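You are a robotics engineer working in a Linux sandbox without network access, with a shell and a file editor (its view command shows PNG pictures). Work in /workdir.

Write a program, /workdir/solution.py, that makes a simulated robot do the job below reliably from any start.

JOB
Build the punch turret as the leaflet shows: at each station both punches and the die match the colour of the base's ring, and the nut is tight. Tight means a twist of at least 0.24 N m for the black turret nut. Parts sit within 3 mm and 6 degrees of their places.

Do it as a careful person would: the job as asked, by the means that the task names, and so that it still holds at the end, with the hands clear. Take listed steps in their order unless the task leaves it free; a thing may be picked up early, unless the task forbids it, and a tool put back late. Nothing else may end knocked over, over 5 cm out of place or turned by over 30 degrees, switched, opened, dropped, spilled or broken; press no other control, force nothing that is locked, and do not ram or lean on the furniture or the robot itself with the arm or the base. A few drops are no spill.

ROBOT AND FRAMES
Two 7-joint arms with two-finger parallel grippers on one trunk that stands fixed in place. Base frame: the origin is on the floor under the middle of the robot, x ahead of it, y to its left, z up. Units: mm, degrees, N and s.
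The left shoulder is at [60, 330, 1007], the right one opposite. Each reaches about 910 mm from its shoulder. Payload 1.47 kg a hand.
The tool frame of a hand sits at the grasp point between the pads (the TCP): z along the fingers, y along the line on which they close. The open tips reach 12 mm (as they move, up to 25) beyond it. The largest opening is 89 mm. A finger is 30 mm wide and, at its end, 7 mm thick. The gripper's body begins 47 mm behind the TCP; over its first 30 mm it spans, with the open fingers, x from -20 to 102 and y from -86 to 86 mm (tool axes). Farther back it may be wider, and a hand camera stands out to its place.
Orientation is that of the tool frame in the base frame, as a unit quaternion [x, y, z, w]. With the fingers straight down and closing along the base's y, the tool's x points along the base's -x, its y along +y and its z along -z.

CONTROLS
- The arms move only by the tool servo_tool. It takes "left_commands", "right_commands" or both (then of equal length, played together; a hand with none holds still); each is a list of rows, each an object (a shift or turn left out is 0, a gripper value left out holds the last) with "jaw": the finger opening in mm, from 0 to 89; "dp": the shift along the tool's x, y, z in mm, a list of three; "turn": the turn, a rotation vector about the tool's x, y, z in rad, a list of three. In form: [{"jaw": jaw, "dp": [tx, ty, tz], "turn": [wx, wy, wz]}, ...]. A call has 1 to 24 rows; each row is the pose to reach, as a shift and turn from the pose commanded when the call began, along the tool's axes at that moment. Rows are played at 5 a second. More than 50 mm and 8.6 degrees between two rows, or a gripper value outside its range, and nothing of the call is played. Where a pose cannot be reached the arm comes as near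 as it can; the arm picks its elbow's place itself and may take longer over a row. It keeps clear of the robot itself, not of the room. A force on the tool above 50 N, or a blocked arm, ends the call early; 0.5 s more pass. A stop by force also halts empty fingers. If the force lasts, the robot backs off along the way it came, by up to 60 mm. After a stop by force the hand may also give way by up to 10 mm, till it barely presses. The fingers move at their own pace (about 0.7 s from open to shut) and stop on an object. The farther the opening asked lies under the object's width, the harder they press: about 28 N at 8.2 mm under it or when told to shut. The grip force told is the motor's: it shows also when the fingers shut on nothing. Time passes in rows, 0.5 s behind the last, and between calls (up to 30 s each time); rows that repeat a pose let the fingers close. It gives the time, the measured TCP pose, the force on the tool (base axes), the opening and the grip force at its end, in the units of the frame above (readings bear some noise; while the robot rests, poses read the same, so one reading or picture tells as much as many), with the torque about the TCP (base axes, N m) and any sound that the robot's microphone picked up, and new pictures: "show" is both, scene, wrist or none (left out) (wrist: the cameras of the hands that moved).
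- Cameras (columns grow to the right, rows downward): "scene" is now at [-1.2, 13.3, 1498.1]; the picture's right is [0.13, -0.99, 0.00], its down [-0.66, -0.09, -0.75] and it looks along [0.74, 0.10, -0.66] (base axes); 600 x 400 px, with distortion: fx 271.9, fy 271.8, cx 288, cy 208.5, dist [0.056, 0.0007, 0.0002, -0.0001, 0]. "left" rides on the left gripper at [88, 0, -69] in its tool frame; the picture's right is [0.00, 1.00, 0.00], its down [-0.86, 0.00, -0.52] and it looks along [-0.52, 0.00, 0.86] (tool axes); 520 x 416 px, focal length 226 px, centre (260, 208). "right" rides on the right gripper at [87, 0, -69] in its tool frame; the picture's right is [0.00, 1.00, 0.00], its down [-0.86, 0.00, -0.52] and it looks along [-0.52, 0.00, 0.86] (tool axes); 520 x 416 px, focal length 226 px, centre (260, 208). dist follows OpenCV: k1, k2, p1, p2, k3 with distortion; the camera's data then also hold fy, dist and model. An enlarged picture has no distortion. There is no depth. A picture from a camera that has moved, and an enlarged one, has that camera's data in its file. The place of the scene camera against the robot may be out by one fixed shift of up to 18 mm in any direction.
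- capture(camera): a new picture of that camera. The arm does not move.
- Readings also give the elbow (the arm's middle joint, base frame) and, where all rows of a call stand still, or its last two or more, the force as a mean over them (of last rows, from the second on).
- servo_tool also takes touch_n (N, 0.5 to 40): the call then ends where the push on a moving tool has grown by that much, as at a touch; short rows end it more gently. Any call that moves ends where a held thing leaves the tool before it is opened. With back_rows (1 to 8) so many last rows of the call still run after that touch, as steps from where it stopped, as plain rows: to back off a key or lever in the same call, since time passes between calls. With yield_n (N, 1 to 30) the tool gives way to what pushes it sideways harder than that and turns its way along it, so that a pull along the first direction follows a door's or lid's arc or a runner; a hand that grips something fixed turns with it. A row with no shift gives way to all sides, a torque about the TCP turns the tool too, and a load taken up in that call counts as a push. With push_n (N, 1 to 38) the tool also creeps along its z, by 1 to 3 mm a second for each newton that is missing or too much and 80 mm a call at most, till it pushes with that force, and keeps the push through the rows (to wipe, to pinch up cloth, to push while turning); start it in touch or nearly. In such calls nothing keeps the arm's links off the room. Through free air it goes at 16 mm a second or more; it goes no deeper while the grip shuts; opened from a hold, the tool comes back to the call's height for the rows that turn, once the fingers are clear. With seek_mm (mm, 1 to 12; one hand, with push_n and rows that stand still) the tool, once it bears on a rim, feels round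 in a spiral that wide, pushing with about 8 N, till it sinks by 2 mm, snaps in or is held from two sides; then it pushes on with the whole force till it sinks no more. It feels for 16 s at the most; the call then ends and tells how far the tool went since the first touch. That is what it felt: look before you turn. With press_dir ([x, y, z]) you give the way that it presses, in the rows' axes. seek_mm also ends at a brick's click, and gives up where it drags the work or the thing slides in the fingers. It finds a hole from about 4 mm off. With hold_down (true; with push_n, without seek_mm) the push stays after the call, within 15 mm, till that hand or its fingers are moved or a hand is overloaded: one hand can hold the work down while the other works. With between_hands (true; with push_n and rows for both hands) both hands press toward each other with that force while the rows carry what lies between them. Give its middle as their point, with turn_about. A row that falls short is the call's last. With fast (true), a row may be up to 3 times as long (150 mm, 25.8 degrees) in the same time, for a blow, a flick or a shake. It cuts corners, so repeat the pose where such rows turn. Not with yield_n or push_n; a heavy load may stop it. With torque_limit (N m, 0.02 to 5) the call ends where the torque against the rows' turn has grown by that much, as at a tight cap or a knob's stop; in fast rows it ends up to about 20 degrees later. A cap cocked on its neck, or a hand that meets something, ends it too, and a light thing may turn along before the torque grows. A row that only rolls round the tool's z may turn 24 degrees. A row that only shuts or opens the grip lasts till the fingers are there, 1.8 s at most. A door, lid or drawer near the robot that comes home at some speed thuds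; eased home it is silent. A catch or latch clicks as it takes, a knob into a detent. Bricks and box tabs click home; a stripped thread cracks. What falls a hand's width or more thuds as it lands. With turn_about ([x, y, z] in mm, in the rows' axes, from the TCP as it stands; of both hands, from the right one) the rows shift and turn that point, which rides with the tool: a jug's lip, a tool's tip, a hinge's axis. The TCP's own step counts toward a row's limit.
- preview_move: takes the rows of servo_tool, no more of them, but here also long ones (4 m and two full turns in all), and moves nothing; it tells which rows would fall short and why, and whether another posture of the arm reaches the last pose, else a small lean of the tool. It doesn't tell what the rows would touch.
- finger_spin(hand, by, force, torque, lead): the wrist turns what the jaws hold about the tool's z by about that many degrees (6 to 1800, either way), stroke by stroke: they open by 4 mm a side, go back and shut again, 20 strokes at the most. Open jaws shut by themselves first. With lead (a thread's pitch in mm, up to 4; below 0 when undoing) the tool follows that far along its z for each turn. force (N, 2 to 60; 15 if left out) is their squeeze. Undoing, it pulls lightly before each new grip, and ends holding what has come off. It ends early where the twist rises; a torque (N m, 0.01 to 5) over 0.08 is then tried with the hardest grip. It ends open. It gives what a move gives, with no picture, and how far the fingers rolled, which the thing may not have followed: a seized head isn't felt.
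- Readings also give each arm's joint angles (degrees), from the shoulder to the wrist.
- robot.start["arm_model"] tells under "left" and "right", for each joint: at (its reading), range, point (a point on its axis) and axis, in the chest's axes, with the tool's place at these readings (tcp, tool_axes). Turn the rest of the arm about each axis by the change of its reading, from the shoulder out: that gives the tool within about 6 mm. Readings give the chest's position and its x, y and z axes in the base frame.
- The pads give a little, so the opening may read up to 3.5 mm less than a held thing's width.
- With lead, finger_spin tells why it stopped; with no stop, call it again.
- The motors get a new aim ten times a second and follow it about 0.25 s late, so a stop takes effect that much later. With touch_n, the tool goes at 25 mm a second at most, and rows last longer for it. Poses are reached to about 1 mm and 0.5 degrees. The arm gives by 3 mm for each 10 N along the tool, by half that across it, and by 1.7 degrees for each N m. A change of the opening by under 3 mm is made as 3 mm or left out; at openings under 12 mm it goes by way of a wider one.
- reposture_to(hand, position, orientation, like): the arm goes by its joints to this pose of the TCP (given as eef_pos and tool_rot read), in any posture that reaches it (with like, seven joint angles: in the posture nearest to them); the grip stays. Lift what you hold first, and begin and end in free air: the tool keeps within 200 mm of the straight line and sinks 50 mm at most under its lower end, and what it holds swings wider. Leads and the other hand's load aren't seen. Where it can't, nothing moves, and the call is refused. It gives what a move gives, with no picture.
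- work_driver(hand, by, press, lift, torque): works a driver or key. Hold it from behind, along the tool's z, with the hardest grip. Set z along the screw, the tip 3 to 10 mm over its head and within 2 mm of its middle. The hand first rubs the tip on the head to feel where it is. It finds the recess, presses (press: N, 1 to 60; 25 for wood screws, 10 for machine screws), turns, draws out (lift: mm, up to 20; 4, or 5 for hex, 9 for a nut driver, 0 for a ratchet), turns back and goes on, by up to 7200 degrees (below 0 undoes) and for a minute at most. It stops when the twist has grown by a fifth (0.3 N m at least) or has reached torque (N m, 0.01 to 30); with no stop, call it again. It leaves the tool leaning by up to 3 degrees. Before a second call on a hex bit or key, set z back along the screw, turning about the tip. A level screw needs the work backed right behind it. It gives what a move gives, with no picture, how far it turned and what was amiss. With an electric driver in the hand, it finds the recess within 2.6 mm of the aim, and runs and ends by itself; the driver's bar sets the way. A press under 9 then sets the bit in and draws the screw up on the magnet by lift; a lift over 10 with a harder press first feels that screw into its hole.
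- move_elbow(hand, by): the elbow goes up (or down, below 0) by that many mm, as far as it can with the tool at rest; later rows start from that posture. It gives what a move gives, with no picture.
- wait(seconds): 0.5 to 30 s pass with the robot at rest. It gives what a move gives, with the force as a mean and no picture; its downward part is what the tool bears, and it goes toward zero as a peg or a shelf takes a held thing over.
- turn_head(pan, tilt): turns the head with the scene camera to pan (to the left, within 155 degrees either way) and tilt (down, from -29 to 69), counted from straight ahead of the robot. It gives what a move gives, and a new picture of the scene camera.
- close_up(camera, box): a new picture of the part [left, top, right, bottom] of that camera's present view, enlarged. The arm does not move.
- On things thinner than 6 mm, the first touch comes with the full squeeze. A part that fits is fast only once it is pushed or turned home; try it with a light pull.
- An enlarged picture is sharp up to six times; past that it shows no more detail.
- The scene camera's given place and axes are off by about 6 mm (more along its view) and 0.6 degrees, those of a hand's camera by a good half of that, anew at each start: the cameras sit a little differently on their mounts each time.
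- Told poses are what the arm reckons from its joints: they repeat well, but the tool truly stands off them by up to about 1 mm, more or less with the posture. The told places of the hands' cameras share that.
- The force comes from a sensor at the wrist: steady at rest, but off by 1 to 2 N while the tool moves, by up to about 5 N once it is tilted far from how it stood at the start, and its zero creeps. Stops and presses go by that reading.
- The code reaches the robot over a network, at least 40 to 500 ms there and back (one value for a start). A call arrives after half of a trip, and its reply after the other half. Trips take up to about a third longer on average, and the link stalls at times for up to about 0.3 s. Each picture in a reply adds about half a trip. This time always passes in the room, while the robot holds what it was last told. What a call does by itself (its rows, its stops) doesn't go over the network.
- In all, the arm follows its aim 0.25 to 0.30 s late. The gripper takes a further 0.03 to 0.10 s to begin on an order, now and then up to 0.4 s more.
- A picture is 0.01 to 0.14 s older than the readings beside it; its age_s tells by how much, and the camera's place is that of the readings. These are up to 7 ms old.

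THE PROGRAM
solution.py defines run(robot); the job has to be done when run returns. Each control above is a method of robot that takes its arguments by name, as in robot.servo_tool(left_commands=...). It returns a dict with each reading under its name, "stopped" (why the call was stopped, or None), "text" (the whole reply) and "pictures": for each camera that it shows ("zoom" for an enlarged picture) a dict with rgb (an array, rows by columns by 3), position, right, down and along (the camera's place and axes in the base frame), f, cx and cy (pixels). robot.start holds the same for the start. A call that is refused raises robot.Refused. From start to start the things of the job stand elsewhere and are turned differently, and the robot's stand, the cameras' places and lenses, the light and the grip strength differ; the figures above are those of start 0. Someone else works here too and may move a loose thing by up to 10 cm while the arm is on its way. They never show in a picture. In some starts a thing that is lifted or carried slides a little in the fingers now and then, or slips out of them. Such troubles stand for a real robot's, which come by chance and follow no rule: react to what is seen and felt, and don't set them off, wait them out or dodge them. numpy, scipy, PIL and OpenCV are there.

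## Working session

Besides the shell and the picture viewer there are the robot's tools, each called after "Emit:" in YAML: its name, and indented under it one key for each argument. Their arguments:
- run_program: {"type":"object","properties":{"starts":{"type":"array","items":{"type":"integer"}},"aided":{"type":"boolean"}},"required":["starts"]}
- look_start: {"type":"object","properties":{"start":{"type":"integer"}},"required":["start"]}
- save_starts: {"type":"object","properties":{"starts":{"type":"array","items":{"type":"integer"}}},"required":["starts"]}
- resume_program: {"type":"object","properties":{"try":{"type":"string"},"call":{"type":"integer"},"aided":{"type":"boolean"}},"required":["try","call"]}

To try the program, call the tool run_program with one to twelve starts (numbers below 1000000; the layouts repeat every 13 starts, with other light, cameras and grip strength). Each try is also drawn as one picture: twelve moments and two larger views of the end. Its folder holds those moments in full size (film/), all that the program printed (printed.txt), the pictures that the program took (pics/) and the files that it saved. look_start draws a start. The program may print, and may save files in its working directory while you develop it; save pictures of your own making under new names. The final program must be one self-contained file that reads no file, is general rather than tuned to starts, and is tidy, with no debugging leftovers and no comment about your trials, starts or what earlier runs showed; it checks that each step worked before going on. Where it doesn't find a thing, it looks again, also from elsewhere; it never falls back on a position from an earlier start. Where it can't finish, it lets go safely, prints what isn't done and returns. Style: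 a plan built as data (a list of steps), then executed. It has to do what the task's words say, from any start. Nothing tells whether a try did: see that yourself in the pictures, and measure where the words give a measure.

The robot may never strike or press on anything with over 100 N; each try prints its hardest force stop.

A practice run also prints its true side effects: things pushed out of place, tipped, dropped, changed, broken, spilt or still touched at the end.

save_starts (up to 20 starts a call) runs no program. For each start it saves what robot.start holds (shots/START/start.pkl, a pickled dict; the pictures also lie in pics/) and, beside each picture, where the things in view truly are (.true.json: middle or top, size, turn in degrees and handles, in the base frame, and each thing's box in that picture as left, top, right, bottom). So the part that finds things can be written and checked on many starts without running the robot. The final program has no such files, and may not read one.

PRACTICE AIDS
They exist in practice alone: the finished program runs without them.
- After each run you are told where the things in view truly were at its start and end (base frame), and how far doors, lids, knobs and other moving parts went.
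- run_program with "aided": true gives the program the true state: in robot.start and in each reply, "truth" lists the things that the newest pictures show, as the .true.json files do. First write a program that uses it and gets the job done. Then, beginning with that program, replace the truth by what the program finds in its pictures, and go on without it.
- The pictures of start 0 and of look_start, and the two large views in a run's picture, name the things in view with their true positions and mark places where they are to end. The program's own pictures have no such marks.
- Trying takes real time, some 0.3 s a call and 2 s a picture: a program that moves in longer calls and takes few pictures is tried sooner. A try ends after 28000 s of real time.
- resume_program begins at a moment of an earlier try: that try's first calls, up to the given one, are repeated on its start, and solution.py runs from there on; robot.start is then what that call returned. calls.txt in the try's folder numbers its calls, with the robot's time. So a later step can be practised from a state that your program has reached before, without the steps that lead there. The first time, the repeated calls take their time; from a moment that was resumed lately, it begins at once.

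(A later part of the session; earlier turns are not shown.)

Emit:
run_program:
  starts: [45,48,53,55,56,57,59,60,62,63,64,65]
  aided: true

```text
start 45: the program ran to its end; ended at 1142 s after 782 calls; force stops 0; side effects: none; picture: runs/032_start45/film.png
truly, at the start (base frame, mm): turret base middle [584.0, 109.0, 998.0], turned -113.0 degrees; silver die table middle [527.0, 321.0, 924.0], turned -81.0 degrees; blue punch guide middle [695.0, 347.0, 918.0], turned -81.0 degrees; brass turret spacer middle [834.0, 329.0, 921.0], turned -81.0 degrees; green lower punch middle [555.0, -62.0, 943.0], turned -88.0 degrees; green die middle [480.0, -65.0, 909.0], turned -88.0 degrees; green upper punch middle [640.0, -59.0, 945.0], turned -88.0 degrees; red lower punch middle [560.0, -186.0, 943.0], turned -88.0 degrees; red die middle [485.0, -189.0, 909.0], turned -88.0 degrees; red upper punch middle [645.0, -183.0, 945.0], turned -88.0 degrees; green lower punch middle [557.0, -124.0, 943.0], turned -88.0 degrees; green die middle [482.0, -127.0, 909.0], turned -88.0 degrees; green upper punch middle [642.0, -121.0, 945.0], turned -88.0 degrees; red lower punch middle [562.0, -248.0, 943.0], turned -88.0 degrees; red die middle [487.0, -251.0, 909.0], turned -88.0 degrees; red upper punch middle [647.0, -244.0, 945.0], turned -88.0 degrees
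truly, at the end (base frame, mm): turret base middle [575.0, 100.0, 998.0], turned -95.0 degrees; silver die table middle [575.0, 100.0, 993.0], turned -96.0 degrees; blue punch guide middle [575.0, 100.0, 1078.0], turned -95.0 degrees; brass turret spacer middle [576.0, 100.0, 1039.0], turned -86.0 degrees; green lower punch middle [545.0, 136.0, 949.0], turned -88.0 degrees; green die middle [545.0, 136.0, 992.0], turned -87.0 degrees; green upper punch middle [545.0, 137.0, 1045.0], turned -136.0 degrees; red lower punch middle [611.0, 130.0, 949.0], turned -158.0 degrees; red die middle [611.0, 130.0, 992.0], turned -146.0 degrees; red upper punch middle [539.0, 71.0, 1045.0], turned -86.0 degrees; green lower punch middle [605.0, 64.0, 949.0], turned -103.0 degrees; green die middle [605.0, 64.0, 992.0], turned -46.0 degrees; green upper punch middle [605.0, 65.0, 1046.0], turned -77.0 degrees; red lower punch middle [539.0, 70.0, 949.0], turned -98.0 degrees; red die middle [539.0, 70.0, 992.0], turned -89.0 degrees; red upper punch middle [611.0, 131.0, 1045.0], turned -87.0 degrees
drops [12]
Setback the red die slipped out of the right hand
built

start 48: the program ran to its end; ended at 1323 s after 798 calls; force stops 0; side effects: none; picture: runs/032_start48/film.png
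truly, at the start (base frame, mm): turret base middle [652.0, 86.0, 998.0], turned -96.0 degrees; silver die table middle [507.0, 307.0, 924.0], turned -87.0 degrees; blue punch guide middle [676.0, 316.0, 918.0], turned -87.0 degrees; brass turret spacer middle [813.0, 283.0, 921.0], turned -87.0 degrees; green lower punch middle [574.0, -102.0, 943.0], turned -92.0 degrees; green die middle [499.0, -99.0, 909.0], turned -92.0 degrees; green upper punch middle [659.0, -105.0, 945.0], turned -92.0 degrees; red lower punch middle [569.0, -225.0, 943.0], turned -92.0 degrees; red die middle [494.0, -223.0, 909.0], turned -92.0 degrees; red upper punch middle [654.0, -229.0, 945.0], turned -92.0 degrees; green lower punch middle [571.0, -164.0, 943.0], turned -92.0 degrees; green die middle [497.0, -161.0, 909.0], turned -92.0 degrees; green upper punch middle [656.0, -167.0, 945.0], turned -92.0 degrees; red lower punch middle [567.0, -287.0, 943.0], turned -92.0 degrees; red die middle [492.0, -285.0, 909.0], turned -92.0 degrees; red upper punch middle [652.0, -291.0, 945.0], turned -92.0 degrees
truly, at the end (base frame, mm): turret base middle [578.0, 98.0, 998.0], turned -93.0 degrees; silver die table middle [579.0, 98.0, 993.0], turned -93.0 degrees; blue punch guide middle [579.0, 98.0, 1078.0], turned -92.0 degrees; brass turret spacer middle [578.0, 97.0, 1039.0], turned -89.0 degrees; green lower punch middle [547.0, 133.0, 949.0], turned -95.0 degrees; green die middle [547.0, 132.0, 992.0], turned -93.0 degrees; green upper punch middle [546.0, 133.0, 1045.0], turned -129.0 degrees; red lower punch middle [613.0, 129.0, 949.0], turned -155.0 degrees; red die middle [613.0, 130.0, 992.0], turned -148.0 degrees; red upper punch middle [544.0, 67.0, 1045.0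], turned -65.0 degrees; green lower punch middle [610.0, 63.0, 949.0], turned 58.0 degrees; green die middle [610.0, 64.0, 992.0], turned -93.0 degrees; green upper punch middle [610.0, 64.0, 1045.0], turned -66.0 degrees; red lower punch middle [544.0, 67.0, 949.0], turned -101.0 degrees; red die middle [544.0, 66.0, 992.0], turned -111.0 degrees; red upper punch middle [613.0, 130.0, 1045.0], turned -135.0 degrees
drops [5]
Setback the green lower punch slipped out of the right hand
built

start 53: the program ran to its end; ended at 1291 s after 807 calls; force stops 0; side effects: none; picture: runs/032_start53/film.png
truly, at the start (base frame, mm): turret base middle [584.0, 91.0, 998.0], turned -103.0 degrees; silver die table middle [544.0, 332.0, 924.0], turned -87.0 degrees; blue punch guide middle [713.0, 342.0, 918.0], turned -87.0 degrees; brass turret spacer middle [851.0, 310.0, 921.0], turned -87.0 degrees; green lower punch middle [554.0, -94.0, 943.0], turned -78.0 degrees; green die middle [481.0, -110.0, 909.0], turned -78.0 degrees; green upper punch middle [637.0, -76.0, 945.0], turned -78.0 degrees; red lower punch middle [580.0, -215.0, 943.0], turned -78.0 degrees; red die middle [507.0, -231.0, 909.0], turned -78.0 degrees; red upper punch middle [663.0, -197.0, 945.0], turned -78.0 degrees; green lower punch middle [567.0, -155.0, 943.0], turned -78.0 degrees; green die middle [494.0, -170.0, 909.0], turned -78.0 degrees; green upper punch middle [650.0, -137.0, 945.0], turned -78.0 degrees; red lower punch middle [593.0, -276.0, 943.0], turned -78.0 degrees; red die middle [519.0, -292.0, 909.0], turned -78.0 degrees; red upper punch middle [676.0, -258.0, 945.0], turned -78.0 degrees
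truly, at the end (base frame, mm): turret base middle [577.0, 98.0, 998.0], turned -94.0 degrees; silver die table middle [577.0, 97.0, 993.0], turned -94.0 degrees; blue punch guide middle [577.0, 98.0, 1078.0], turned -93.0 degrees; brass turret spacer middle [577.0, 98.0, 1039.0], turned 152.0 degrees; green lower punch middle [547.0, 133.0, 949.0], turned -87.0 degrees; green die middle [546.0, 133.0, 992.0], turned -85.0 degrees; green upper punch middle [546.0, 133.0, 1045.0], turned -116.0 degrees; red lower punch middle [613.0, 128.0, 949.0], turned -147.0 degrees; red die middle [613.0, 128.0, 992.0], turned -134.0 degrees; red upper punch middle [542.0, 67.0, 1045.0], turned -50.0 degrees; green lower punch middle [609.0, 62.0, 949.0], turned -27.0 degrees; green die middle [608.0, 62.0, 992.0], turned -45.0 degrees; green upper punch middle [609.0, 63.0, 1045.0], turned -75.0 degrees; red lower punch middle [542.0, 67.0, 949.0], turned -77.0 degrees; red die middle [542.0, 66.0, 992.0], turned -94.0 degrees; red upper punch middle [613.0, 129.0, 1045.0], turned -73.0 degrees
drops [14]
Setback the spacer slipped out of the left hand
built

start 55: the program ran to its end; ended at 1323 s after 809 calls; force stops 0; side effects: none; picture: runs/032_start55/film.png
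truly, at the start (base frame, mm): turret base middle [645.0, 85.0, 998.0], turned -73.0 degrees; silver die table middle [549.0, 346.0, 924.0], turned -95.0 degrees; blue punch guide middle [718.0, 331.0, 918.0], turned -95.0 degrees; brass turret spacer middle [849.0, 279.0, 921.0], turned -95.0 degrees; green lower punch middle [581.0, -88.0, 943.0], turned -95.0 degrees; green die middle [506.0, -81.0, 909.0], turned -95.0 degrees; green upper punch middle [666.0, -96.0, 945.0], turned -95.0 degrees; red lower punch middle [569.0, -211.0, 943.0], turned -95.0 degrees; red die middle [495.0, -204.0, 909.0], turned -95.0 degrees; red upper punch middle [654.0, -219.0, 945.0], turned -95.0 degrees; green lower punch middle [575.0, -150.0, 943.0], turned -95.0 degrees; green die middle [501.0, -143.0, 909.0], turned -95.0 degrees; green upper punch middle [660.0, -158.0, 945.0], turned -95.0 degrees; red lower punch middle [564.0, -273.0, 943.0], turned -95.0 degrees; red die middle [489.0, -266.0, 909.0], turned -95.0 degrees; red upper punch middle [648.0, -281.0, 945.0], turned -95.0 degrees
truly, at the end (base frame, mm): turret base middle [578.0, 97.0, 998.0], turned -93.0 degrees; silver die table middle [578.0, 97.0, 993.0], turned -93.0 degrees; blue punch guide middle [578.0, 97.0, 1078.0], turned -93.0 degrees; brass turret spacer middle [578.0, 97.0, 1039.0], turned -98.0 degrees; green lower punch middle [547.0, 132.0, 949.0], turned -104.0 degrees; green die middle [547.0, 132.0, 992.0], turned -98.0 degrees; green upper punch middle [547.0, 132.0, 1045.0], turned -143.0 degrees; red lower punch middle [613.0, 129.0, 949.0], turned -163.0 degrees; red die middle [613.0, 129.0, 992.0], turned -147.0 degrees; red upper punch middle [544.0, 65.0, 1045.0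], turned -57.0 degrees; green lower punch middle [610.0, 62.0, 949.0], turned 2.0 degrees; green die middle [610.0, 62.0, 992.0], turned -97.0 degrees; green upper punch middle [610.0, 62.0, 1045.0], turned -75.0 degrees; red lower punch middle [543.0, 65.0, 949.0], turned -104.0 degrees; red die middle [543.0, 66.0, 992.0], turned -107.0 degrees; red upper punch middle [613.0, 129.0, 1045.0], turned -94.0 degrees
drops [21]
Setback the guide slipped out of the left hand
Setback the red upper punch slipped out of the right hand
built

start 56: the program ran to its end; ended at 1152 s after 744 calls; force stops 0; side effects: none; picture: runs/032_start56/film.png
truly, at the start (base frame, mm): turret base middle [611.0, 87.0, 998.0], turned -72.0 degrees; silver die table middle [550.0, 339.0, 924.0], turned -98.0 degrees; blue punch guide middle [718.0, 316.0, 918.0], turned -98.0 degrees; brass turret spacer middle [846.0, 257.0, 921.0], turned -98.0 degrees; green lower punch middle [573.0, -81.0, 943.0], turned -90.0 degrees; green die middle [498.0, -80.0, 909.0], turned -90.0 degrees; green upper punch middle [658.0, -82.0, 945.0], turned -90.0 degrees; red lower punch middle [572.0, -205.0, 943.0], turned -90.0 degrees; red die middle [497.0, -204.0, 909.0], turned -90.0 degrees; red upper punch middle [657.0, -206.0, 945.0], turned -90.0 degrees; green lower punch middle [573.0, -143.0, 943.0], turned -90.0 degrees; green die middle [498.0, -142.0, 909.0], turned -90.0 degrees; green upper punch middle [658.0, -144.0, 945.0], turned -90.0 degrees; red lower punch middle [572.0, -267.0, 943.0], turned -90.0 degrees; red die middle [497.0, -266.0, 909.0], turned -90.0 degrees; red upper punch middle [657.0, -268.0, 945.0], turned -90.0 degrees
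truly, at the end (base frame, mm): turret base middle [574.0, 97.0, 998.0], turned -93.0 degrees; silver die table middle [574.0, 97.0, 993.0], turned -93.0 degrees; blue punch guide middle [574.0, 97.0, 1078.0], turned -93.0 degrees; brass turret spacer middle [574.0, 96.0, 1039.0], turned -105.0 degrees; green lower punch middle [543.0, 131.0, 949.0], turned -100.0 degrees; green die middle [543.0, 132.0, 992.0], turned -87.0 degrees; green upper punch middle [543.0, 132.0, 1045.0], turned -149.0 degrees; red lower punch middle [608.0, 128.0, 949.0], turned -158.0 degrees; red die middle [609.0, 128.0, 992.0], turned -148.0 degrees; red upper punch middle [539.0, 66.0, 1045.0], turned -87.0 degrees; green lower punch middle [606.0, 62.0, 949.0], turned -8.0 degrees; green die middle [605.0, 62.0, 992.0], turned -92.0 degrees; green upper punch middle [605.0, 62.0, 1045.0], turned -83.0 degrees; red lower punch middle [540.0, 65.0, 949.0], turned -98.0 degrees; red die middle [539.0, 65.0, 992.0], turned -99.0 degrees; red upper punch middle [609.0, 127.0, 1045.0], turned -123.0 degrees
drops [6]
Setback the green lower punch slipped out of the left hand
built

start 57: the program ran to its end; ended at 1310 s after 874 calls; force stops 0; side effects: none; picture: runs/032_start57/film.png
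truly, at the start (base frame, mm): turret base middle [663.0, 91.0, 998.0], turned -99.0 degrees; silver die table middle [563.0, 316.0, 924.0], turned -87.0 degrees; blue punch guide middle [733.0, 324.0, 918.0], turned -87.0 degrees; brass turret spacer middle [870.0, 291.0, 921.0], turned -87.0 degrees; green lower punch middle [561.0, -84.0, 943.0], turned -88.0 degrees; green die middle [486.0, -88.0, 909.0], turned -88.0 degrees; green upper punch middle [646.0, -81.0, 945.0], turned -88.0 degrees; red lower punch middle [566.0, -208.0, 943.0], turned -88.0 degrees; red die middle [491.0, -211.0, 909.0], turned -88.0 degrees; red upper punch middle [651.0, -205.0, 945.0], turned -88.0 degrees; green lower punch middle [563.0, -146.0, 943.0], turned -88.0 degrees; green die middle [489.0, -150.0, 909.0], turned -88.0 degrees; green upper punch middle [648.0, -143.0, 945.0], turned -88.0 degrees; red lower punch middle [569.0, -270.0, 943.0], turned -88.0 degrees; red die middle [494.0, -273.0, 909.0], turned -88.0 degrees; red upper punch middle [653.0, -267.0, 945.0], turned -88.0 degrees
truly, at the end (base frame, mm): turret base middle [582.0, 95.0, 998.0], turned -96.0 degrees; silver die table middle [582.0, 95.0, 993.0], turned -96.0 degrees; blue punch guide middle [583.0, 95.0, 1078.0], turned -96.0 degrees; brass turret spacer middle [583.0, 95.0, 1039.0], turned -93.0 degrees; green lower punch middle [553.0, 131.0, 949.0], turned -94.0 degrees; green die middle [553.0, 131.0, 992.0], turned -85.0 degrees; green upper punch middle [553.0, 131.0, 1045.0], turned -136.0 degrees; red lower punch middle [619.0, 124.0, 949.0], turned -153.0 degrees; red die middle [619.0, 124.0, 992.0], turned -126.0 degrees; red upper punch middle [546.0, 65.0, 1045.0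], turned -86.0 degrees; green lower punch middle [612.0, 58.0, 949.0], turned -8.0 degrees; green die middle [612.0, 58.0, 992.0], turned -45.0 degrees; green upper punch middle [613.0, 58.0, 1045.0], turned -76.0 degrees; red lower punch middle [546.0, 66.0, 949.0], turned -18.0 degrees; red die middle [546.0, 65.0, 992.0], turned -104.0 degrees; red upper punch middle [619.0, 125.0, 1045.0], turned -85.0 degrees
drops [7]
Setback the red lower punch slipped out of the right hand
Setback the red lower punch is not where it was
Setback the red lower punch is not where it was
Setback the red die is not where it was
built

start 59: the program ran to its end; ended at 1665 s after 908 calls; force stops 0; side effects: none; picture: runs/032_start59/film.png
truly, at the start (base frame, mm): turret base middle [619.0, 105.0, 998.0], turned -85.0 degrees; silver die table middle [564.0, 327.0, 924.0], turned -84.0 degrees; blue punch guide middle [733.0, 345.0, 918.0], turned -84.0 degrees; brass turret spacer middle [872.0, 320.0, 921.0], turned -84.0 degrees; green lower punch middle [615.0, -73.0, 943.0], turned -103.0 degrees; green die middle [542.0, -55.0, 909.0], turned -103.0 degrees; green upper punch middle [697.0, -93.0, 945.0], turned -103.0 degrees; red lower punch middle [586.0, -193.0, 943.0], turned -103.0 degrees; red die middle [513.0, -176.0, 909.0], turned -103.0 degrees; red upper punch middle [669.0, -213.0, 945.0], turned -103.0 degrees; green lower punch middle [600.0, -133.0, 943.0], turned -103.0 degrees; green die middle [527.0, -116.0, 909.0], turned -103.0 degrees; green upper punch middle [683.0, -153.0, 945.0], turned -103.0 degrees; red lower punch middle [572.0, -254.0, 943.0], turned -103.0 degrees; red die middle [499.0, -236.0, 909.0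], turned -103.0 degrees; red upper punch middle [654.0, -273.0, 945.0], turned -103.0 degrees
truly, at the end (base frame, mm): turret base middle [580.0, 106.0, 998.0], turned -92.0 degrees; silver die table middle [580.0, 105.0, 993.0], turned -91.0 degrees; blue punch guide middle [580.0, 106.0, 1078.0], turned -91.0 degrees; brass turret spacer middle [581.0, 105.0, 1039.0], turned 138.0 degrees; green lower punch middle [548.0, 139.0, 949.0], turned -82.0 degrees; green die middle [548.0, 140.0, 992.0], turned -116.0 degrees; green upper punch middle [548.0, 140.0, 1045.0], turned -148.0 degrees; red lower punch middle [614.0, 138.0, 949.0], turned -171.0 degrees; red die middle [614.0, 138.0, 992.0], turned -175.0 degrees; red upper punch middle [547.0, 73.0, 1045.0], turned -106.0 degrees; green lower punch middle [612.0, 72.0, 949.0], turned 27.0 degrees; green die middle [613.0, 72.0, 992.0], turned -91.0 degrees; green upper punch middle [613.0, 72.0, 1045.0], turned -72.0 degrees; red lower punch middle [546.0, 73.0, 949.0], turned -71.0 degrees; red die middle [546.0, 73.0, 992.0], turned -112.0 degrees; red upper punch middle [614.0, 139.0, 1045.0], turned -176.0 degrees
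drops [6]
Setback the green lower punch slipped out of the left hand
Setback the spacer slipped out of the left hand
built

start 60: the program ran to its end; ended at 1152 s after 771 calls; force stops 0; side effects: none; picture: runs/032_start60/film.png
truly, at the start (base frame, mm): turret base middle [626.0, 99.0, 998.0], turned -81.0 degrees; silver die table middle [550.0, 293.0, 924.0], turned -90.0 degrees; blue punch guide middle [720.0, 292.0, 918.0], turned -90.0 degrees; brass turret spacer middle [854.0, 252.0, 921.0], turned -90.0 degrees; green lower punch middle [628.0, -78.0, 943.0], turned -109.0 degrees; green die middle [557.0, -53.0, 909.0], turned -109.0 degrees; green upper punch middle [708.0, -106.0, 945.0], turned -109.0 degrees; red lower punch middle [587.0, -195.0, 943.0], turned -109.0 degrees; red die middle [516.0, -171.0, 909.0], turned -109.0 degrees; red upper punch middle [667.0, -223.0, 945.0], turned -109.0 degrees; green lower punch middle [607.0, -137.0, 943.0], turned -109.0 degrees; green die middle [536.0, -112.0, 909.0], turned -109.0 degrees; green upper punch middle [688.0, -164.0, 945.0], turned -109.0 degrees; red lower punch middle [567.0, -254.0, 943.0], turned -109.0 degrees; red die middle [496.0, -229.0, 909.0], turned -109.0 degrees; red upper punch middle [647.0, -282.0, 945.0], turned -109.0 degrees
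truly, at the end (base frame, mm): turret base middle [577.0, 98.0, 998.0], turned -93.0 degrees; silver die table middle [576.0, 98.0, 993.0], turned -93.0 degrees; blue punch guide middle [576.0, 98.0, 1078.0], turned -93.0 degrees; brass turret spacer middle [577.0, 98.0, 1039.0], turned -94.0 degrees; green lower punch middle [546.0, 133.0, 949.0], turned -98.0 degrees; green die middle [545.0, 133.0, 992.0], turned -153.0 degrees; green upper punch middle [545.0, 133.0, 1045.0], turned -156.0 degrees; red lower punch middle [612.0, 129.0, 949.0], turned -177.0 degrees; red die middle [612.0, 129.0, 992.0], turned -178.0 degrees; red upper punch middle [541.0, 66.0, 1045.0], turned -84.0 degrees; green lower punch middle [608.0, 63.0, 949.0], turned 17.0 degrees; green die middle [608.0, 63.0, 992.0], turned 105.0 degrees; green upper punch middle [608.0, 63.0, 1045.0], turned -81.0 degrees; red lower punch middle [542.0, 67.0, 949.0], turned -77.0 degrees; red die middle [542.0, 67.0, 992.0], turned -98.0 degrees; red upper punch middle [611.0, 129.0, 1045.0], turned -118.0 degrees
drops [10]
Setback the green die slipped out of the right hand
built

start 62: the program ran to its end; ended at 105 s after 55 calls; force stops 0; side effects: none; picture: runs/032_start62/film.png
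truly, at the start (base frame, mm): turret base middle [616.0, 100.0, 998.0], turned -87.0 degrees; silver die table middle [544.0, 371.0, 924.0], turned -100.0 degrees; blue punch guide middle [711.0, 340.0, 918.0], turned -100.0 degrees; brass turret spacer middle [836.0, 277.0, 921.0], turned -100.0 degrees; green lower punch middle [576.0, -54.0, 943.0], turned -82.0 degrees; green die middle [502.0, -65.0, 909.0], turned -82.0 degrees; green upper punch middle [660.0, -42.0, 945.0], turned -82.0 degrees; red lower punch middle [594.0, -177.0, 943.0], turned -82.0 degrees; red die middle [520.0, -188.0, 909.0], turned -82.0 degrees; red upper punch middle [678.0, -164.0, 945.0], turned -82.0 degrees; green lower punch middle [585.0, -115.0, 943.0], turned -82.0 degrees; green die middle [511.0, -126.0, 909.0], turned -82.0 degrees; green upper punch middle [669.0, -103.0, 945.0], turned -82.0 degrees; red lower punch middle [603.0, -238.0, 943.0], turned -82.0 degrees; red die middle [529.0, -249.0, 909.0], turned -82.0 degrees; red upper punch middle [687.0, -226.0, 945.0], turned -82.0 degrees
truly, at the end (base frame, mm): turret base middle [591.0, 189.0, 998.0], turned -88.0 degrees; silver die table middle [544.0, 371.0, 924.0], turned -100.0 degrees; blue punch guide middle [711.0, 340.0, 918.0], turned -100.0 degrees; brass turret spacer middle [836.0, 277.0, 921.0], turned -100.0 degrees; green lower punch middle [576.0, -54.0, 943.0], turned -82.0 degrees; green die middle [502.0, -65.0, 909.0], turned -82.0 degrees; green upper punch middle [660.0, -42.0, 945.0], turned -82.0 degrees; red lower punch middle [594.0, -177.0, 943.0], turned -82.0 degrees; red die middle [520.0, -188.0, 909.0], turned -82.0 degrees; red upper punch middle [678.0, -164.0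, 945.0], turned -82.0 degrees; green lower punch middle [585.0, -115.0, 943.0], turned -82.0 degrees; green die middle [511.0, -126.0, 909.0], turned -82.0 degrees; green upper punch middle [669.0, -103.0, 945.0], turned -82.0 degrees; red lower punch middle [603.0, -238.0, 943.0], turned -82.0 degrees; red die middle [529.0, -249.0, 909.0], turned -82.0 degrees; red upper punch middle [687.0, -226.0, 945.0], turned -82.0 degrees
drops [19]
Setback the base is not where it was
Setback no clear way for the right arm to [ 478.  226. 1047.]
Setback no clear way for the right arm to [ 478.  226. 1047.]
Setback no clear way for the right arm to [ 478.  226. 1047.]
Setback no clear way for the right arm to [ 478.  226. 1047.]
NOT DONE calibrate the right hand camera

start 63: the program ran to its end; ended at 1224 s after 808 calls; force stops 0; side effects: none; picture: runs/032_start63/film.png
truly, at the start (base frame, mm): turret base middle [593.0, 94.0, 998.0], turned -119.0 degrees; silver die table middle [512.0, 340.0, 924.0], turned -87.0 degrees; blue punch guide middle [682.0, 349.0, 918.0], turned -87.0 degrees; brass turret spacer middle [819.0, 317.0, 921.0], turned -87.0 degrees; green lower punch middle [594.0, -71.0, 943.0], turned -90.0 degrees; green die middle [519.0, -71.0, 909.0], turned -90.0 degrees; green upper punch middle [679.0, -72.0, 945.0], turned -90.0 degrees; red lower punch middle [593.0, -195.0, 943.0], turned -90.0 degrees; red die middle [518.0, -195.0, 909.0], turned -90.0 degrees; red upper punch middle [678.0, -196.0, 945.0], turned -90.0 degrees; green lower punch middle [593.0, -133.0, 943.0], turned -90.0 degrees; green die middle [518.0, -133.0, 909.0], turned -90.0 degrees; green upper punch middle [678.0, -134.0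, 945.0], turned -90.0 degrees; red lower punch middle [593.0, -257.0, 943.0], turned -90.0 degrees; red die middle [518.0, -257.0, 909.0], turned -90.0 degrees; red upper punch middle [678.0, -258.0, 945.0], turned -90.0 degrees
truly, at the end (base frame, mm): turret base middle [576.0, 102.0, 998.0], turned -95.0 degrees; silver die table middle [576.0, 101.0, 993.0], turned -94.0 degrees; blue punch guide middle [576.0, 101.0, 1078.0], turned -94.0 degrees; brass turret spacer middle [576.0, 101.0, 1039.0], turned -91.0 degrees; green lower punch middle [545.0, 137.0, 949.0], turned -104.0 degrees; green die middle [545.0, 137.0, 992.0], turned -94.0 degrees; green upper punch middle [545.0, 137.0, 1045.0], turned -144.0 degrees; red lower punch middle [612.0, 132.0, 949.0], turned -160.0 degrees; red die middle [612.0, 132.0, 992.0], turned -150.0 degrees; red upper punch middle [541.0, 71.0, 1045.0], turned -86.0 degrees; green lower punch middle [606.0, 66.0, 949.0], turned 10.0 degrees; green die middle [607.0, 66.0, 992.0], turned -95.0 degrees; green upper punch middle [607.0, 66.0, 1045.0], turned -73.0 degrees; red lower punch middle [540.0, 71.0, 949.0], turned -101.0 degrees; red die middle [540.0, 71.0, 992.0], turned -109.0 degrees; red upper punch middle [612.0, 132.0, 1045.0], turned -111.0 degrees
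drops [16]
Setback the nut slipped out of the left hand
Setback the red upper punch slipped out of the left hand
built

start 64: the program ran to its end; ended at 1249 s after 795 calls; force stops 0; side effects: none; picture: runs/032_start64/film.png
truly, at the start (base frame, mm): turret base middle [669.0, 104.0, 998.0], turned -79.0 degrees; silver die table middle [521.0, 323.0, 924.0], turned -81.0 degrees; blue punch guide middle [688.0, 350.0, 918.0], turned -81.0 degrees; brass turret spacer middle [828.0, 333.0, 921.0], turned -81.0 degrees; green lower punch middle [560.0, -85.0, 943.0], turned -75.0 degrees; green die middle [487.0, -105.0, 909.0], turned -75.0 degrees; green upper punch middle [642.0, -63.0, 945.0], turned -75.0 degrees; red lower punch middle [592.0, -205.0, 943.0], turned -75.0 degrees; red die middle [519.0, -224.0, 909.0], turned -75.0 degrees; red upper punch middle [674.0, -183.0, 945.0], turned -75.0 degrees; green lower punch middle [576.0, -145.0, 943.0], turned -75.0 degrees; green die middle [503.0, -165.0, 909.0], turned -75.0 degrees; green upper punch middle [658.0, -123.0, 945.0], turned -75.0 degrees; red lower punch middle [608.0, -265.0, 943.0], turned -75.0 degrees; red die middle [536.0, -284.0, 909.0], turned -75.0 degrees; red upper punch middle [690.0, -243.0, 945.0], turned -75.0 degrees
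truly, at the end (base frame, mm): turret base middle [577.0, 99.0, 998.0], turned -93.0 degrees; silver die table middle [578.0, 99.0, 993.0], turned -93.0 degrees; blue punch guide middle [577.0, 100.0, 1078.0], turned -92.0 degrees; brass turret spacer middle [577.0, 99.0, 1039.0], turned -18.0 degrees; green lower punch middle [546.0, 134.0, 949.0], turned -68.0 degrees; green die middle [546.0, 134.0, 992.0], turned -80.0 degrees; green upper punch middle [546.0, 134.0, 1045.0], turned -131.0 degrees; red lower punch middle [612.0, 131.0, 949.0], turned -143.0 degrees; red die middle [612.0, 131.0, 992.0], turned -97.0 degrees; red upper punch middle [543.0, 68.0, 1045.0], turned -92.0 degrees; green lower punch middle [609.0, 65.0, 949.0], turned -23.0 degrees; green die middle [609.0, 65.0, 992.0], turned -96.0 degrees; green upper punch middle [608.0, 65.0, 1045.0], turned -69.0 degrees; red lower punch middle [543.0, 68.0, 949.0], turned -73.0 degrees; red die middle [543.0, 68.0, 992.0], turned -93.0 degrees; red upper punch middle [612.0, 131.0, 1045.0], turned -129.0 degrees
drops [21]
Setback the red die is not where it was
Setback the red upper punch slipped out of the right hand
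built

start 65: the program ran to its end; ended at 1551 s after 863 calls; force stops 0; side effects: none; picture: runs/032_start65/film.png
truly, at the start (base frame, mm): turret base middle [602.0, 111.0, 998.0], turned -90.0 degrees; silver die table middle [546.0, 345.0, 924.0], turned -96.0 degrees; blue punch guide middle [715.0, 328.0, 918.0], turned -96.0 degrees; brass turret spacer middle [845.0, 274.0, 921.0], turned -96.0 degrees; green lower punch middle [596.0, -91.0, 943.0], turned -98.0 degrees; green die middle [522.0, -80.0, 909.0], turned -98.0 degrees; green upper punch middle [680.0, -103.0, 945.0], turned -98.0 degrees; red lower punch middle [578.0, -213.0, 943.0], turned -98.0 degrees; red die middle [504.0, -203.0, 909.0], turned -98.0 degrees; red upper punch middle [662.0, -226.0, 945.0], turned -98.0 degrees; green lower punch middle [587.0, -152.0, 943.0], turned -98.0 degrees; green die middle [513.0, -141.0, 909.0], turned -98.0 degrees; green upper punch middle [671.0, -164.0, 945.0], turned -98.0 degrees; red lower punch middle [569.0, -275.0, 943.0], turned -98.0 degrees; red die middle [495.0, -264.0, 909.0], turned -98.0 degrees; red upper punch middle [653.0, -287.0, 945.0], turned -98.0 degrees
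truly, at the end (base frame, mm): turret base middle [581.0, 96.0, 998.0], turned -94.0 degrees; silver die table middle [581.0, 96.0, 993.0], turned -94.0 degrees; blue punch guide middle [582.0, 96.0, 1078.0], turned -94.0 degrees; brass turret spacer middle [582.0, 95.0, 1039.0], turned -100.0 degrees; green lower punch middle [550.0, 130.0, 949.0], turned -107.0 degrees; green die middle [551.0, 131.0, 992.0], turned -169.0 degrees; green upper punch middle [551.0, 131.0, 1045.0], turned -148.0 degrees; red lower punch middle [617.0, 127.0, 949.0], turned -170.0 degrees; red die middle [617.0, 127.0, 992.0], turned -150.0 degrees; red upper punch middle [547.0, 65.0, 1045.0], turned -69.0 degrees; green lower punch middle [613.0, 61.0, 949.0], turned 13.0 degrees; green die middle [613.0, 61.0, 992.0], turned -46.0 degrees; green upper punch middle [613.0, 61.0, 1045.0], turned -77.0 degrees; red lower punch middle [547.0, 65.0, 949.0], turned -107.0 degrees; red die middle [546.0, 65.0, 992.0], turned -109.0 degrees; red upper punch middle [617.0, 127.0, 1045.0], turned -176.0 degrees
drops [21]
Setback the green die is not where it was
Setback the green die slipped out of the left hand
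Setback the red upper punch slipped out of the right hand
built
```

```bash
cd /workdir; wc -l src/*.py; cat dev/mk.sh; cat dev/_r.py; cat runs/032_start62/log.txt | head -80
```

```text
   93 src/00_head.py
  227 src/10_parts.py
   71 src/20_kin.py
   85 src/25_shape.py
  196 src/27_view.py
  224 src/30_arm.py
  179 src/40_bench.py
  231 src/50_eyes.py
  156 src/60_plan.py
  350 src/70_job.py
   53 src/90_run.py
 1865 total
python3 - "$@" <<'P'
import glob,sys
open('solution.py','w').write('\n\n'.join(open(f).read() for f in sorted(glob.glob('src/*.py'))+sys.argv[1:]))
P
STOP=99
DROPS=1; GO_ON=True; SEED=4
== 0 calibrate the right hand camera #0 t0 real0
   OFF #10 right dt2.4 way56 off14 [ 42. -16. -36. 106.   2.  60.  -5.] -> [112.   0. -74.  95.   0.  50.   0.] got [ 98.   0. -60.  95.   0.  50.   0.] at [ 535.   44. 1190.] None | 
  [0] #12 base 0.99/864  d [ -1.1 -13.2  -3.1] lean0.3 yaw3.0 err[ 7.4  0.3 -1.8] tilt0 dyaw-0.0
  [1] #21 base 0.57/111 NO d [-27.4  16.4  -0.6] lean0.1 yaw2.0 err[  5.3 -72.2  -0.6] tilt0 dyaw-0.0
SETBACK #21 t33 the base is not where it was
  [2] #36 base 0.99/810  d [ -1.7 -13.3  -3.3] lean0.3 yaw2.1 err[ 7.6  1.3 -1.8] tilt0 dyaw0.1
SETBACK #36 t56 no clear way for the right arm to [ 478.  226. 1047.]
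  [3] #41 base 0.99/781  d [-0.2 -0.5 -1.8] lean0.1 yaw2.1 err[ 7.6  1.1 -1.8] tilt0 dyaw0.1
SETBACK #41 t68 no clear way for the right arm to [ 478.  226. 1047.]
  [4] #46 base 0.99/780  d [ 0.1  0.  -1.8] lean0.1 yaw2.1 err[ 7.7  1.2 -1.8] tilt0 dyaw0.1
SETBACK #46 t80 no clear way for the right arm to [ 478.  226. 1047.]
  [5] #51 base 0.98/776  d [-0.2  0.3 -2.1] lean0.1 yaw2.1 err[ 7.5  1.4 -2.1] tilt0 dyaw0.1
SETBACK #51 t93 no clear way for the right arm to [ 478.  226. 1047.]
```

```bash
cd /workdir; cat src/50_eyes.py
```

```text
WORK_AREA = (480, 880), (-300, 400)
LEAFLET_AREA = (800, 1100), (-280, 220)
WHOLE_BENCH = (440, 940), (-700, 700)

# Views of a hand camera: tilt and distance, for calibrating also the heading from the shoulder's line of sight.
CALIBRATION_VIEWS = [(0, 35, 380), (-60, 50, 265), (60, 50, 265), (0, 50, 265), (-30, 35, 450), (30, 60, 330)]
SEARCH_VIEWS = [(35, 270), (55, 260), (55, 330), (45, 400)]


class Lookout:
    """Finds the parts with the head's and the hands' cameras."""

    def __init__(self, robot, bench, arms):
        self.robot, self.bench, self.arms = robot, bench, arms
        self.mount = ORIGIN

    def park(self, but=None):
        for arm in self.arms:
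            if arm is not but and length(arm.pose.p - arm.home().p) > 15:
                arm.travel(arm.home(), self.bench.columns(arm.load))

    def scene_views(self, area, zoom=3.3, heights=(BENCH_HEIGHT, BENCH_HEIGHT + 100)):
        """Enlarged, overlapping views of the head camera that cover an area of the bench."""
        self.park()
        whole = View(self.robot.capture(camera='scene')['pictures']['scene'], self.mount)
        pixels = whole.project(np.array(list(product(*area, heights))))
        size = np.int32(whole.size / zoom)
        low, high = pixels.min(0) - 15, pixels.max(0) + 15 - size
        middle = (low + high) / 2
        first, last = (np.clip(p, 0, whole.size - size) for p in (np.minimum(low, middle), np.maximum(high, middle)))
        counts = np.ceil((last - first) / (size - 50)).astype(int) + 1
        views = []
        for corner in np.int32(list(product(*map(np.linspace, first, last, counts)))):
            picture = self.robot.close_up(camera='scene', box=[*corner.tolist(), *(corner + size).tolist()])
            views.append(View(picture['pictures']['zoom'], self.mount, max(1, picture['pictures']['zoom']['f'] / 850)))
        return views

    def side_view(self):
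        """The head camera's view of the turret, corrected to agree with where that is believed to stand."""
        plate = self.bench.turret()[0]
        believed, (x, y, z) = plate.pose, plate.middle[:, None]
        view = self.scene_views((x, y), 5, z)[0]
        self.bench.match([plate], view, 15, STANDING)
        view.told, plate.pose = believed * plate.pose.inverse() * view.told, believed
        return view

    def spot_in_stock(self, part, views):
        """Looks for a part that stands as it was laid out."""
        how = HANDLING[part.kind]
        spots = [spot + UP * (BENCH_HEIGHT + how.stock) for spot in grid(*WORK_AREA, 100)]
        found = self.bench.hunt(part, views, spots, part.resting(), 60, how.holder or 'board')
        part.lost = not found
        part.pose = Pose(np.mean(spots, 0)) if part.lost else found[0][1]

    def calibrate(self, arm):
        """Works out how the hand camera sits on its mount and how the joints read, from several views of the base."""
        bench, base, sightings = self.bench, self.bench.base, []
        if base not in bench.things():
            self.spot_in_stock(base, self.scene_views(WORK_AREA))
        if base.lost:
            self.search(base)
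        self.park(but=arm)
        for turned, tilt, distance in CALIBRATION_VIEWS:
            goal = arm.viewpoint(base.pose(UP * 30), bearing(base.pose.p - arm.kin.shoulder) + turned, tilt, distance)
            if arm.posture(goal, bench.columns())[0] is None:
                continue
            arm.travel(goal, bench.columns())
            arm.rest()
            view = arm.look([base], 30 if sightings else 60)
            if not bench.match([base], view, 25 if sightings else 55, (15, 15, 15, 1, 1, 5)):
                base.lost = True
                raise Setback('the base is not where it was')
            sightings.append(Sighting(view, base.pose, partial(arm.kin.displacement, arm.joints)))
            base.pose = Pose([*base.pose.p[:2], BENCH_HEIGHT]).spun(base.pose.yaw)
        if len(sightings) < 3:
            raise Setback(f'the {arm.side} hand camera cannot see the base from enough sides')
        mount, errors, pose, misfit = solve_mount(sightings, base.pose, (3, 3, 7, 0.3, 0.3, 0.3), (30, 30, 0.05, 5))
        if misfit > 0.5:
            raise Setback(f'the views of the {arm.side} hand camera do not agree')
        arm.mount, arm.joint_errors, base.pose = mount, errors, pose

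    def survey(self):
        """Corrects the head camera by the base, and finds all other parts with it."""
        bench, views = self.bench, self.scene_views(WORK_AREA)
        base, believed = bench.base, bench.base.pose
        view = most_central(views, believed.p)
        if not bench.match([base], view, 45, (20, 20, 20, 1, 1, 5)):
            self.search(base)
            raise Setback('the base is not where it was')
        change, *_ = solve_mount([Sighting(view, base.pose)], believed, (12, 12, 15, 0.5, 0.5, 0.5), 4 * [0.4])
        self.mount, base.pose = self.mount * change, believed
        for view in views:
            view.mount = self.mount
        for part in bench.parts[1:]:
            part.lost = True
        for part in bench.parts[1:]:
            self.spot_in_stock(part, views)
        bench.lay_out_fixtures(self.scene_views(LEAFLET_AREA, 2)[0])

    def go_and_see(self, point, unlike=()):
        """Brings a free hand's camera to where it sees a point from above, away from some views; gives that arm."""
        columns, options = np.vstack([self.bench.columns(), ANY_LOOSE_PART]), []
        for arm, turned, (tilt, distance) in product(self.arms, range(-80, 81, 40), SEARCH_VIEWS):
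            goal = arm.viewpoint(point, bearing(point - arm.kin.shoulder) + turned, tilt, distance)
            sight = unit(goal(arm.lens.p) - point)
            if (arm.load or gaps(goal(arm.body()), columns).min() < 15
                    or any(length(sight - unit(view.camera.p - point)) < 0.35 for view in unlike)):
                continue
            around = point + 5 * UP + compass(np.arange(0, 360, 45)) * 6
            hidden = np.any([thing.hides(around, goal(arm.lens.p)) for thing in self.bench.things()
                             if length((thing.middle - point)[:2]) > 20], 0).mean()
            cost = arm.posture(goal, columns)[1] + distance / 50 + length(goal.p - arm.pose.p) / 300 + 15 * hidden
            options.append((cost, arm, goal))
        cost, arm, goal = min(options, key=lambda option: option[0], default=(np.inf, None, None))
        if np.isinf(cost):
            return None
        self.park(but=arm)
        arm.travel(goal, columns)
        arm.rest()
        return arm

    def outlooks(self, part):
        """Ever wider sets of views, each with the spots of the bench that it covers and the slopes to try there."""
        def from_above(centre):
            arm = self.go_and_see(self.bench.level(centre))
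            if arm:
                view = arm.look([part.at(Pose(self.bench.level(centre)))], 150)
                yield [view], [centre + step for step in grid((-100, 100), (-100, 100), 100)], (0, -25, 25, -60)
        last = np.clip(part.middle, *np.array([*WHOLE_BENCH, (0, 0)]).T)
        yield from from_above(last)
        yield self.scene_views(WHOLE_BENCH), grid(*WHOLE_BENCH, 100), (0,)
        for centre in sorted(grid((500, 800), (-525, 525), 150), key=lambda centre: length(centre - last)):
            yield from from_above(centre)

    def search(self, part):
        """Finds a part that has been moved or dropped, however it has come to rest."""
        bench, last, seats, tried = self.bench, part.pose, [], []
        part.lost = True
        self.arms[0].rest(2)
        for arm in self.arms:
            if arm.pose.p[2] < LOOSE_PART_TOP + 45:
                arm.shift(UP * (LOOSE_PART_TOP + 50 - arm.pose.p[2]))
        if part is not bench.base and not part.fitted and bench.plate(HANDLING[part.kind].plate) in bench.built():
            seats = [bench.seat(part.kind, station) for station in (range(4) if part.colour else [None])]
            seats = [seat.p + UP * rise for seat in seats for rise in (0, bench.lift_needed(part, seat))]
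        for views, spots, slopes in self.outlooks(part):
            if part.fitted or part is bench.base:
                spots, slopes = [np.array([*spot[:2], last.p[2]]) for spot in spots], ()
            else:
                spots = [bench.level(spot) for spot in spots] + seats
            found = bench.hunt(part, views, spots, part.resting(slopes), 60)
            for fit, guess in [(fit, part.at(pose)) for fit, pose in found]:
                if sum(length(guess.middle - middle) < 30 for middle in tried) < 1 + (fit is found[0][0]):
                    tried.append(guess.middle)
                    if self.confirm(part, guess):
                        return
        part.pose, part.misses = last, part.misses + 1
        raise Setback(f'the {part} is nowhere to be seen')

    def confirm(self, part, guess):
        """Checks from two sides whether a lost part is near a guess, and takes it as found if so."""
        bench, attitudes = self.bench, part.attitudes(range(-60, 61, 15))
        taken, views, sightings = [], [], []
        while len(views) < 2:
            arm = len(taken) < 2 + len(views) and self.go_and_see(guess.middle, taken)
            if not arm:
                return False
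            taken.append(arm.look([guess], 45))
            found = bench.hunt(part, taken[-1:], [guess.middle], attitudes, 35)
            if found and found[0][0].share >= GOOD_MATCH:
                guess = part.at(found[0][1])
                views.append(taken[-1])
                sightings.append(guess)
        middle = crossing(views, [sighting.middle for sighting in sightings])
        trials = sorted((part.at(pose.shifted(middle)) for pose in attitudes),
                        key=lambda trial: -sum(view.best_shift([trial], [], 3)[0] for view in views))
        results = [(align([trial], views, bench.things(), TUMBLED, 3), trial) for trial in sightings + trials[:8]]
        for _, trial in sorted(results, key=lambda result: result[0])[-2:] if part.kind not in PLATES else ():
            twin = trial.lookalike()
            results.append((align([twin], views, bench.things(), TUMBLED, 3), twin))
        fit, best = max(results, key=lambda result: result[0])
        if fit.share < GOOD_MATCH:
            return False
        twist = wrap(part.pose.yaw - best.pose.yaw)
        part.pose, part.lost = best.pose.spun(twist - wrap(twist, 90)), False
        bench.rest_on_level(part)
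        return True

    def sight(self, arm, part, reach, slack=STANDING):
        """Corrects where a loose part is believed to rest."""
        if not self.bench.match([part], arm.look([part], reach), reach, slack):
            part.lost = True
            raise Setback(f'the {part} is not where it was')

    def sight_turret(self, view):
        """Corrects where the turret is believed to stand; tells whether the view shows it."""
        group = self.bench.turret()
        before = group[0].pose
        if not self.bench.match(group, view, 12, (3, 3, 0.5, 0.1, 0.1, 2)):
            return False
        self.bench.carry_along(group, before)
        return True

    def sight_load(self, arm, view):
        """Corrects how the load is believed to sit in the hand; tells whether the view shows it."""
        part, pads = arm.load, arm.pose(PAD_MIDDLE)
        slips = [Pose(pads, turn(arm.pose.rot[:, 1] * angle)) * Pose(-pads - part.pose.axis * slide)
                 for angle, slide in product((-22, -13, -6, 0, 6, 13, 22), range(-6, 31, 6))]
        hangs_by_its_head = pads[2] - part.middle[2] > 45
        seen = self.bench.match([part], view, 7, *((HANGING, ()) if hangs_by_its_head else (IN_HAND, slips)))
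        arm.grasp = arm.pose.inverse() * part.pose
        return seen

    def ring_colours(self):
        """The colours of the base's rings, station by station."""
        base, tints = self.bench.base, np.zeros(4)
        centres = STATIONS + UP * base.shape.solids[0][2]
        for _ in centres:
            arm = self.go_and_see(base.pose(centres[np.argmin(abs(tints))]))
            view = arm.look([base], 15)
            if not self.sight_turret(view):
                base.lost = True
                raise Setback('the base is not where it was')
            for station, centre in enumerate(centres):
                ring = base.pose(centre + compass(np.arange(0, 360, 10)) * 17.5)
                pixels = view.project(ring)
                seen = view.shows(pixels) & ~base.hides(ring, view.camera.p)
                tints[station] += view.sample(pixels[None])[0, seen, 1].sum()
            if abs(tints).min() > 60 and (tints > 0).sum() == 2:
                return ['red' if tint > 0 else 'green' for tint in tints]
        raise Setback('the colours of the rings are unclear')
```

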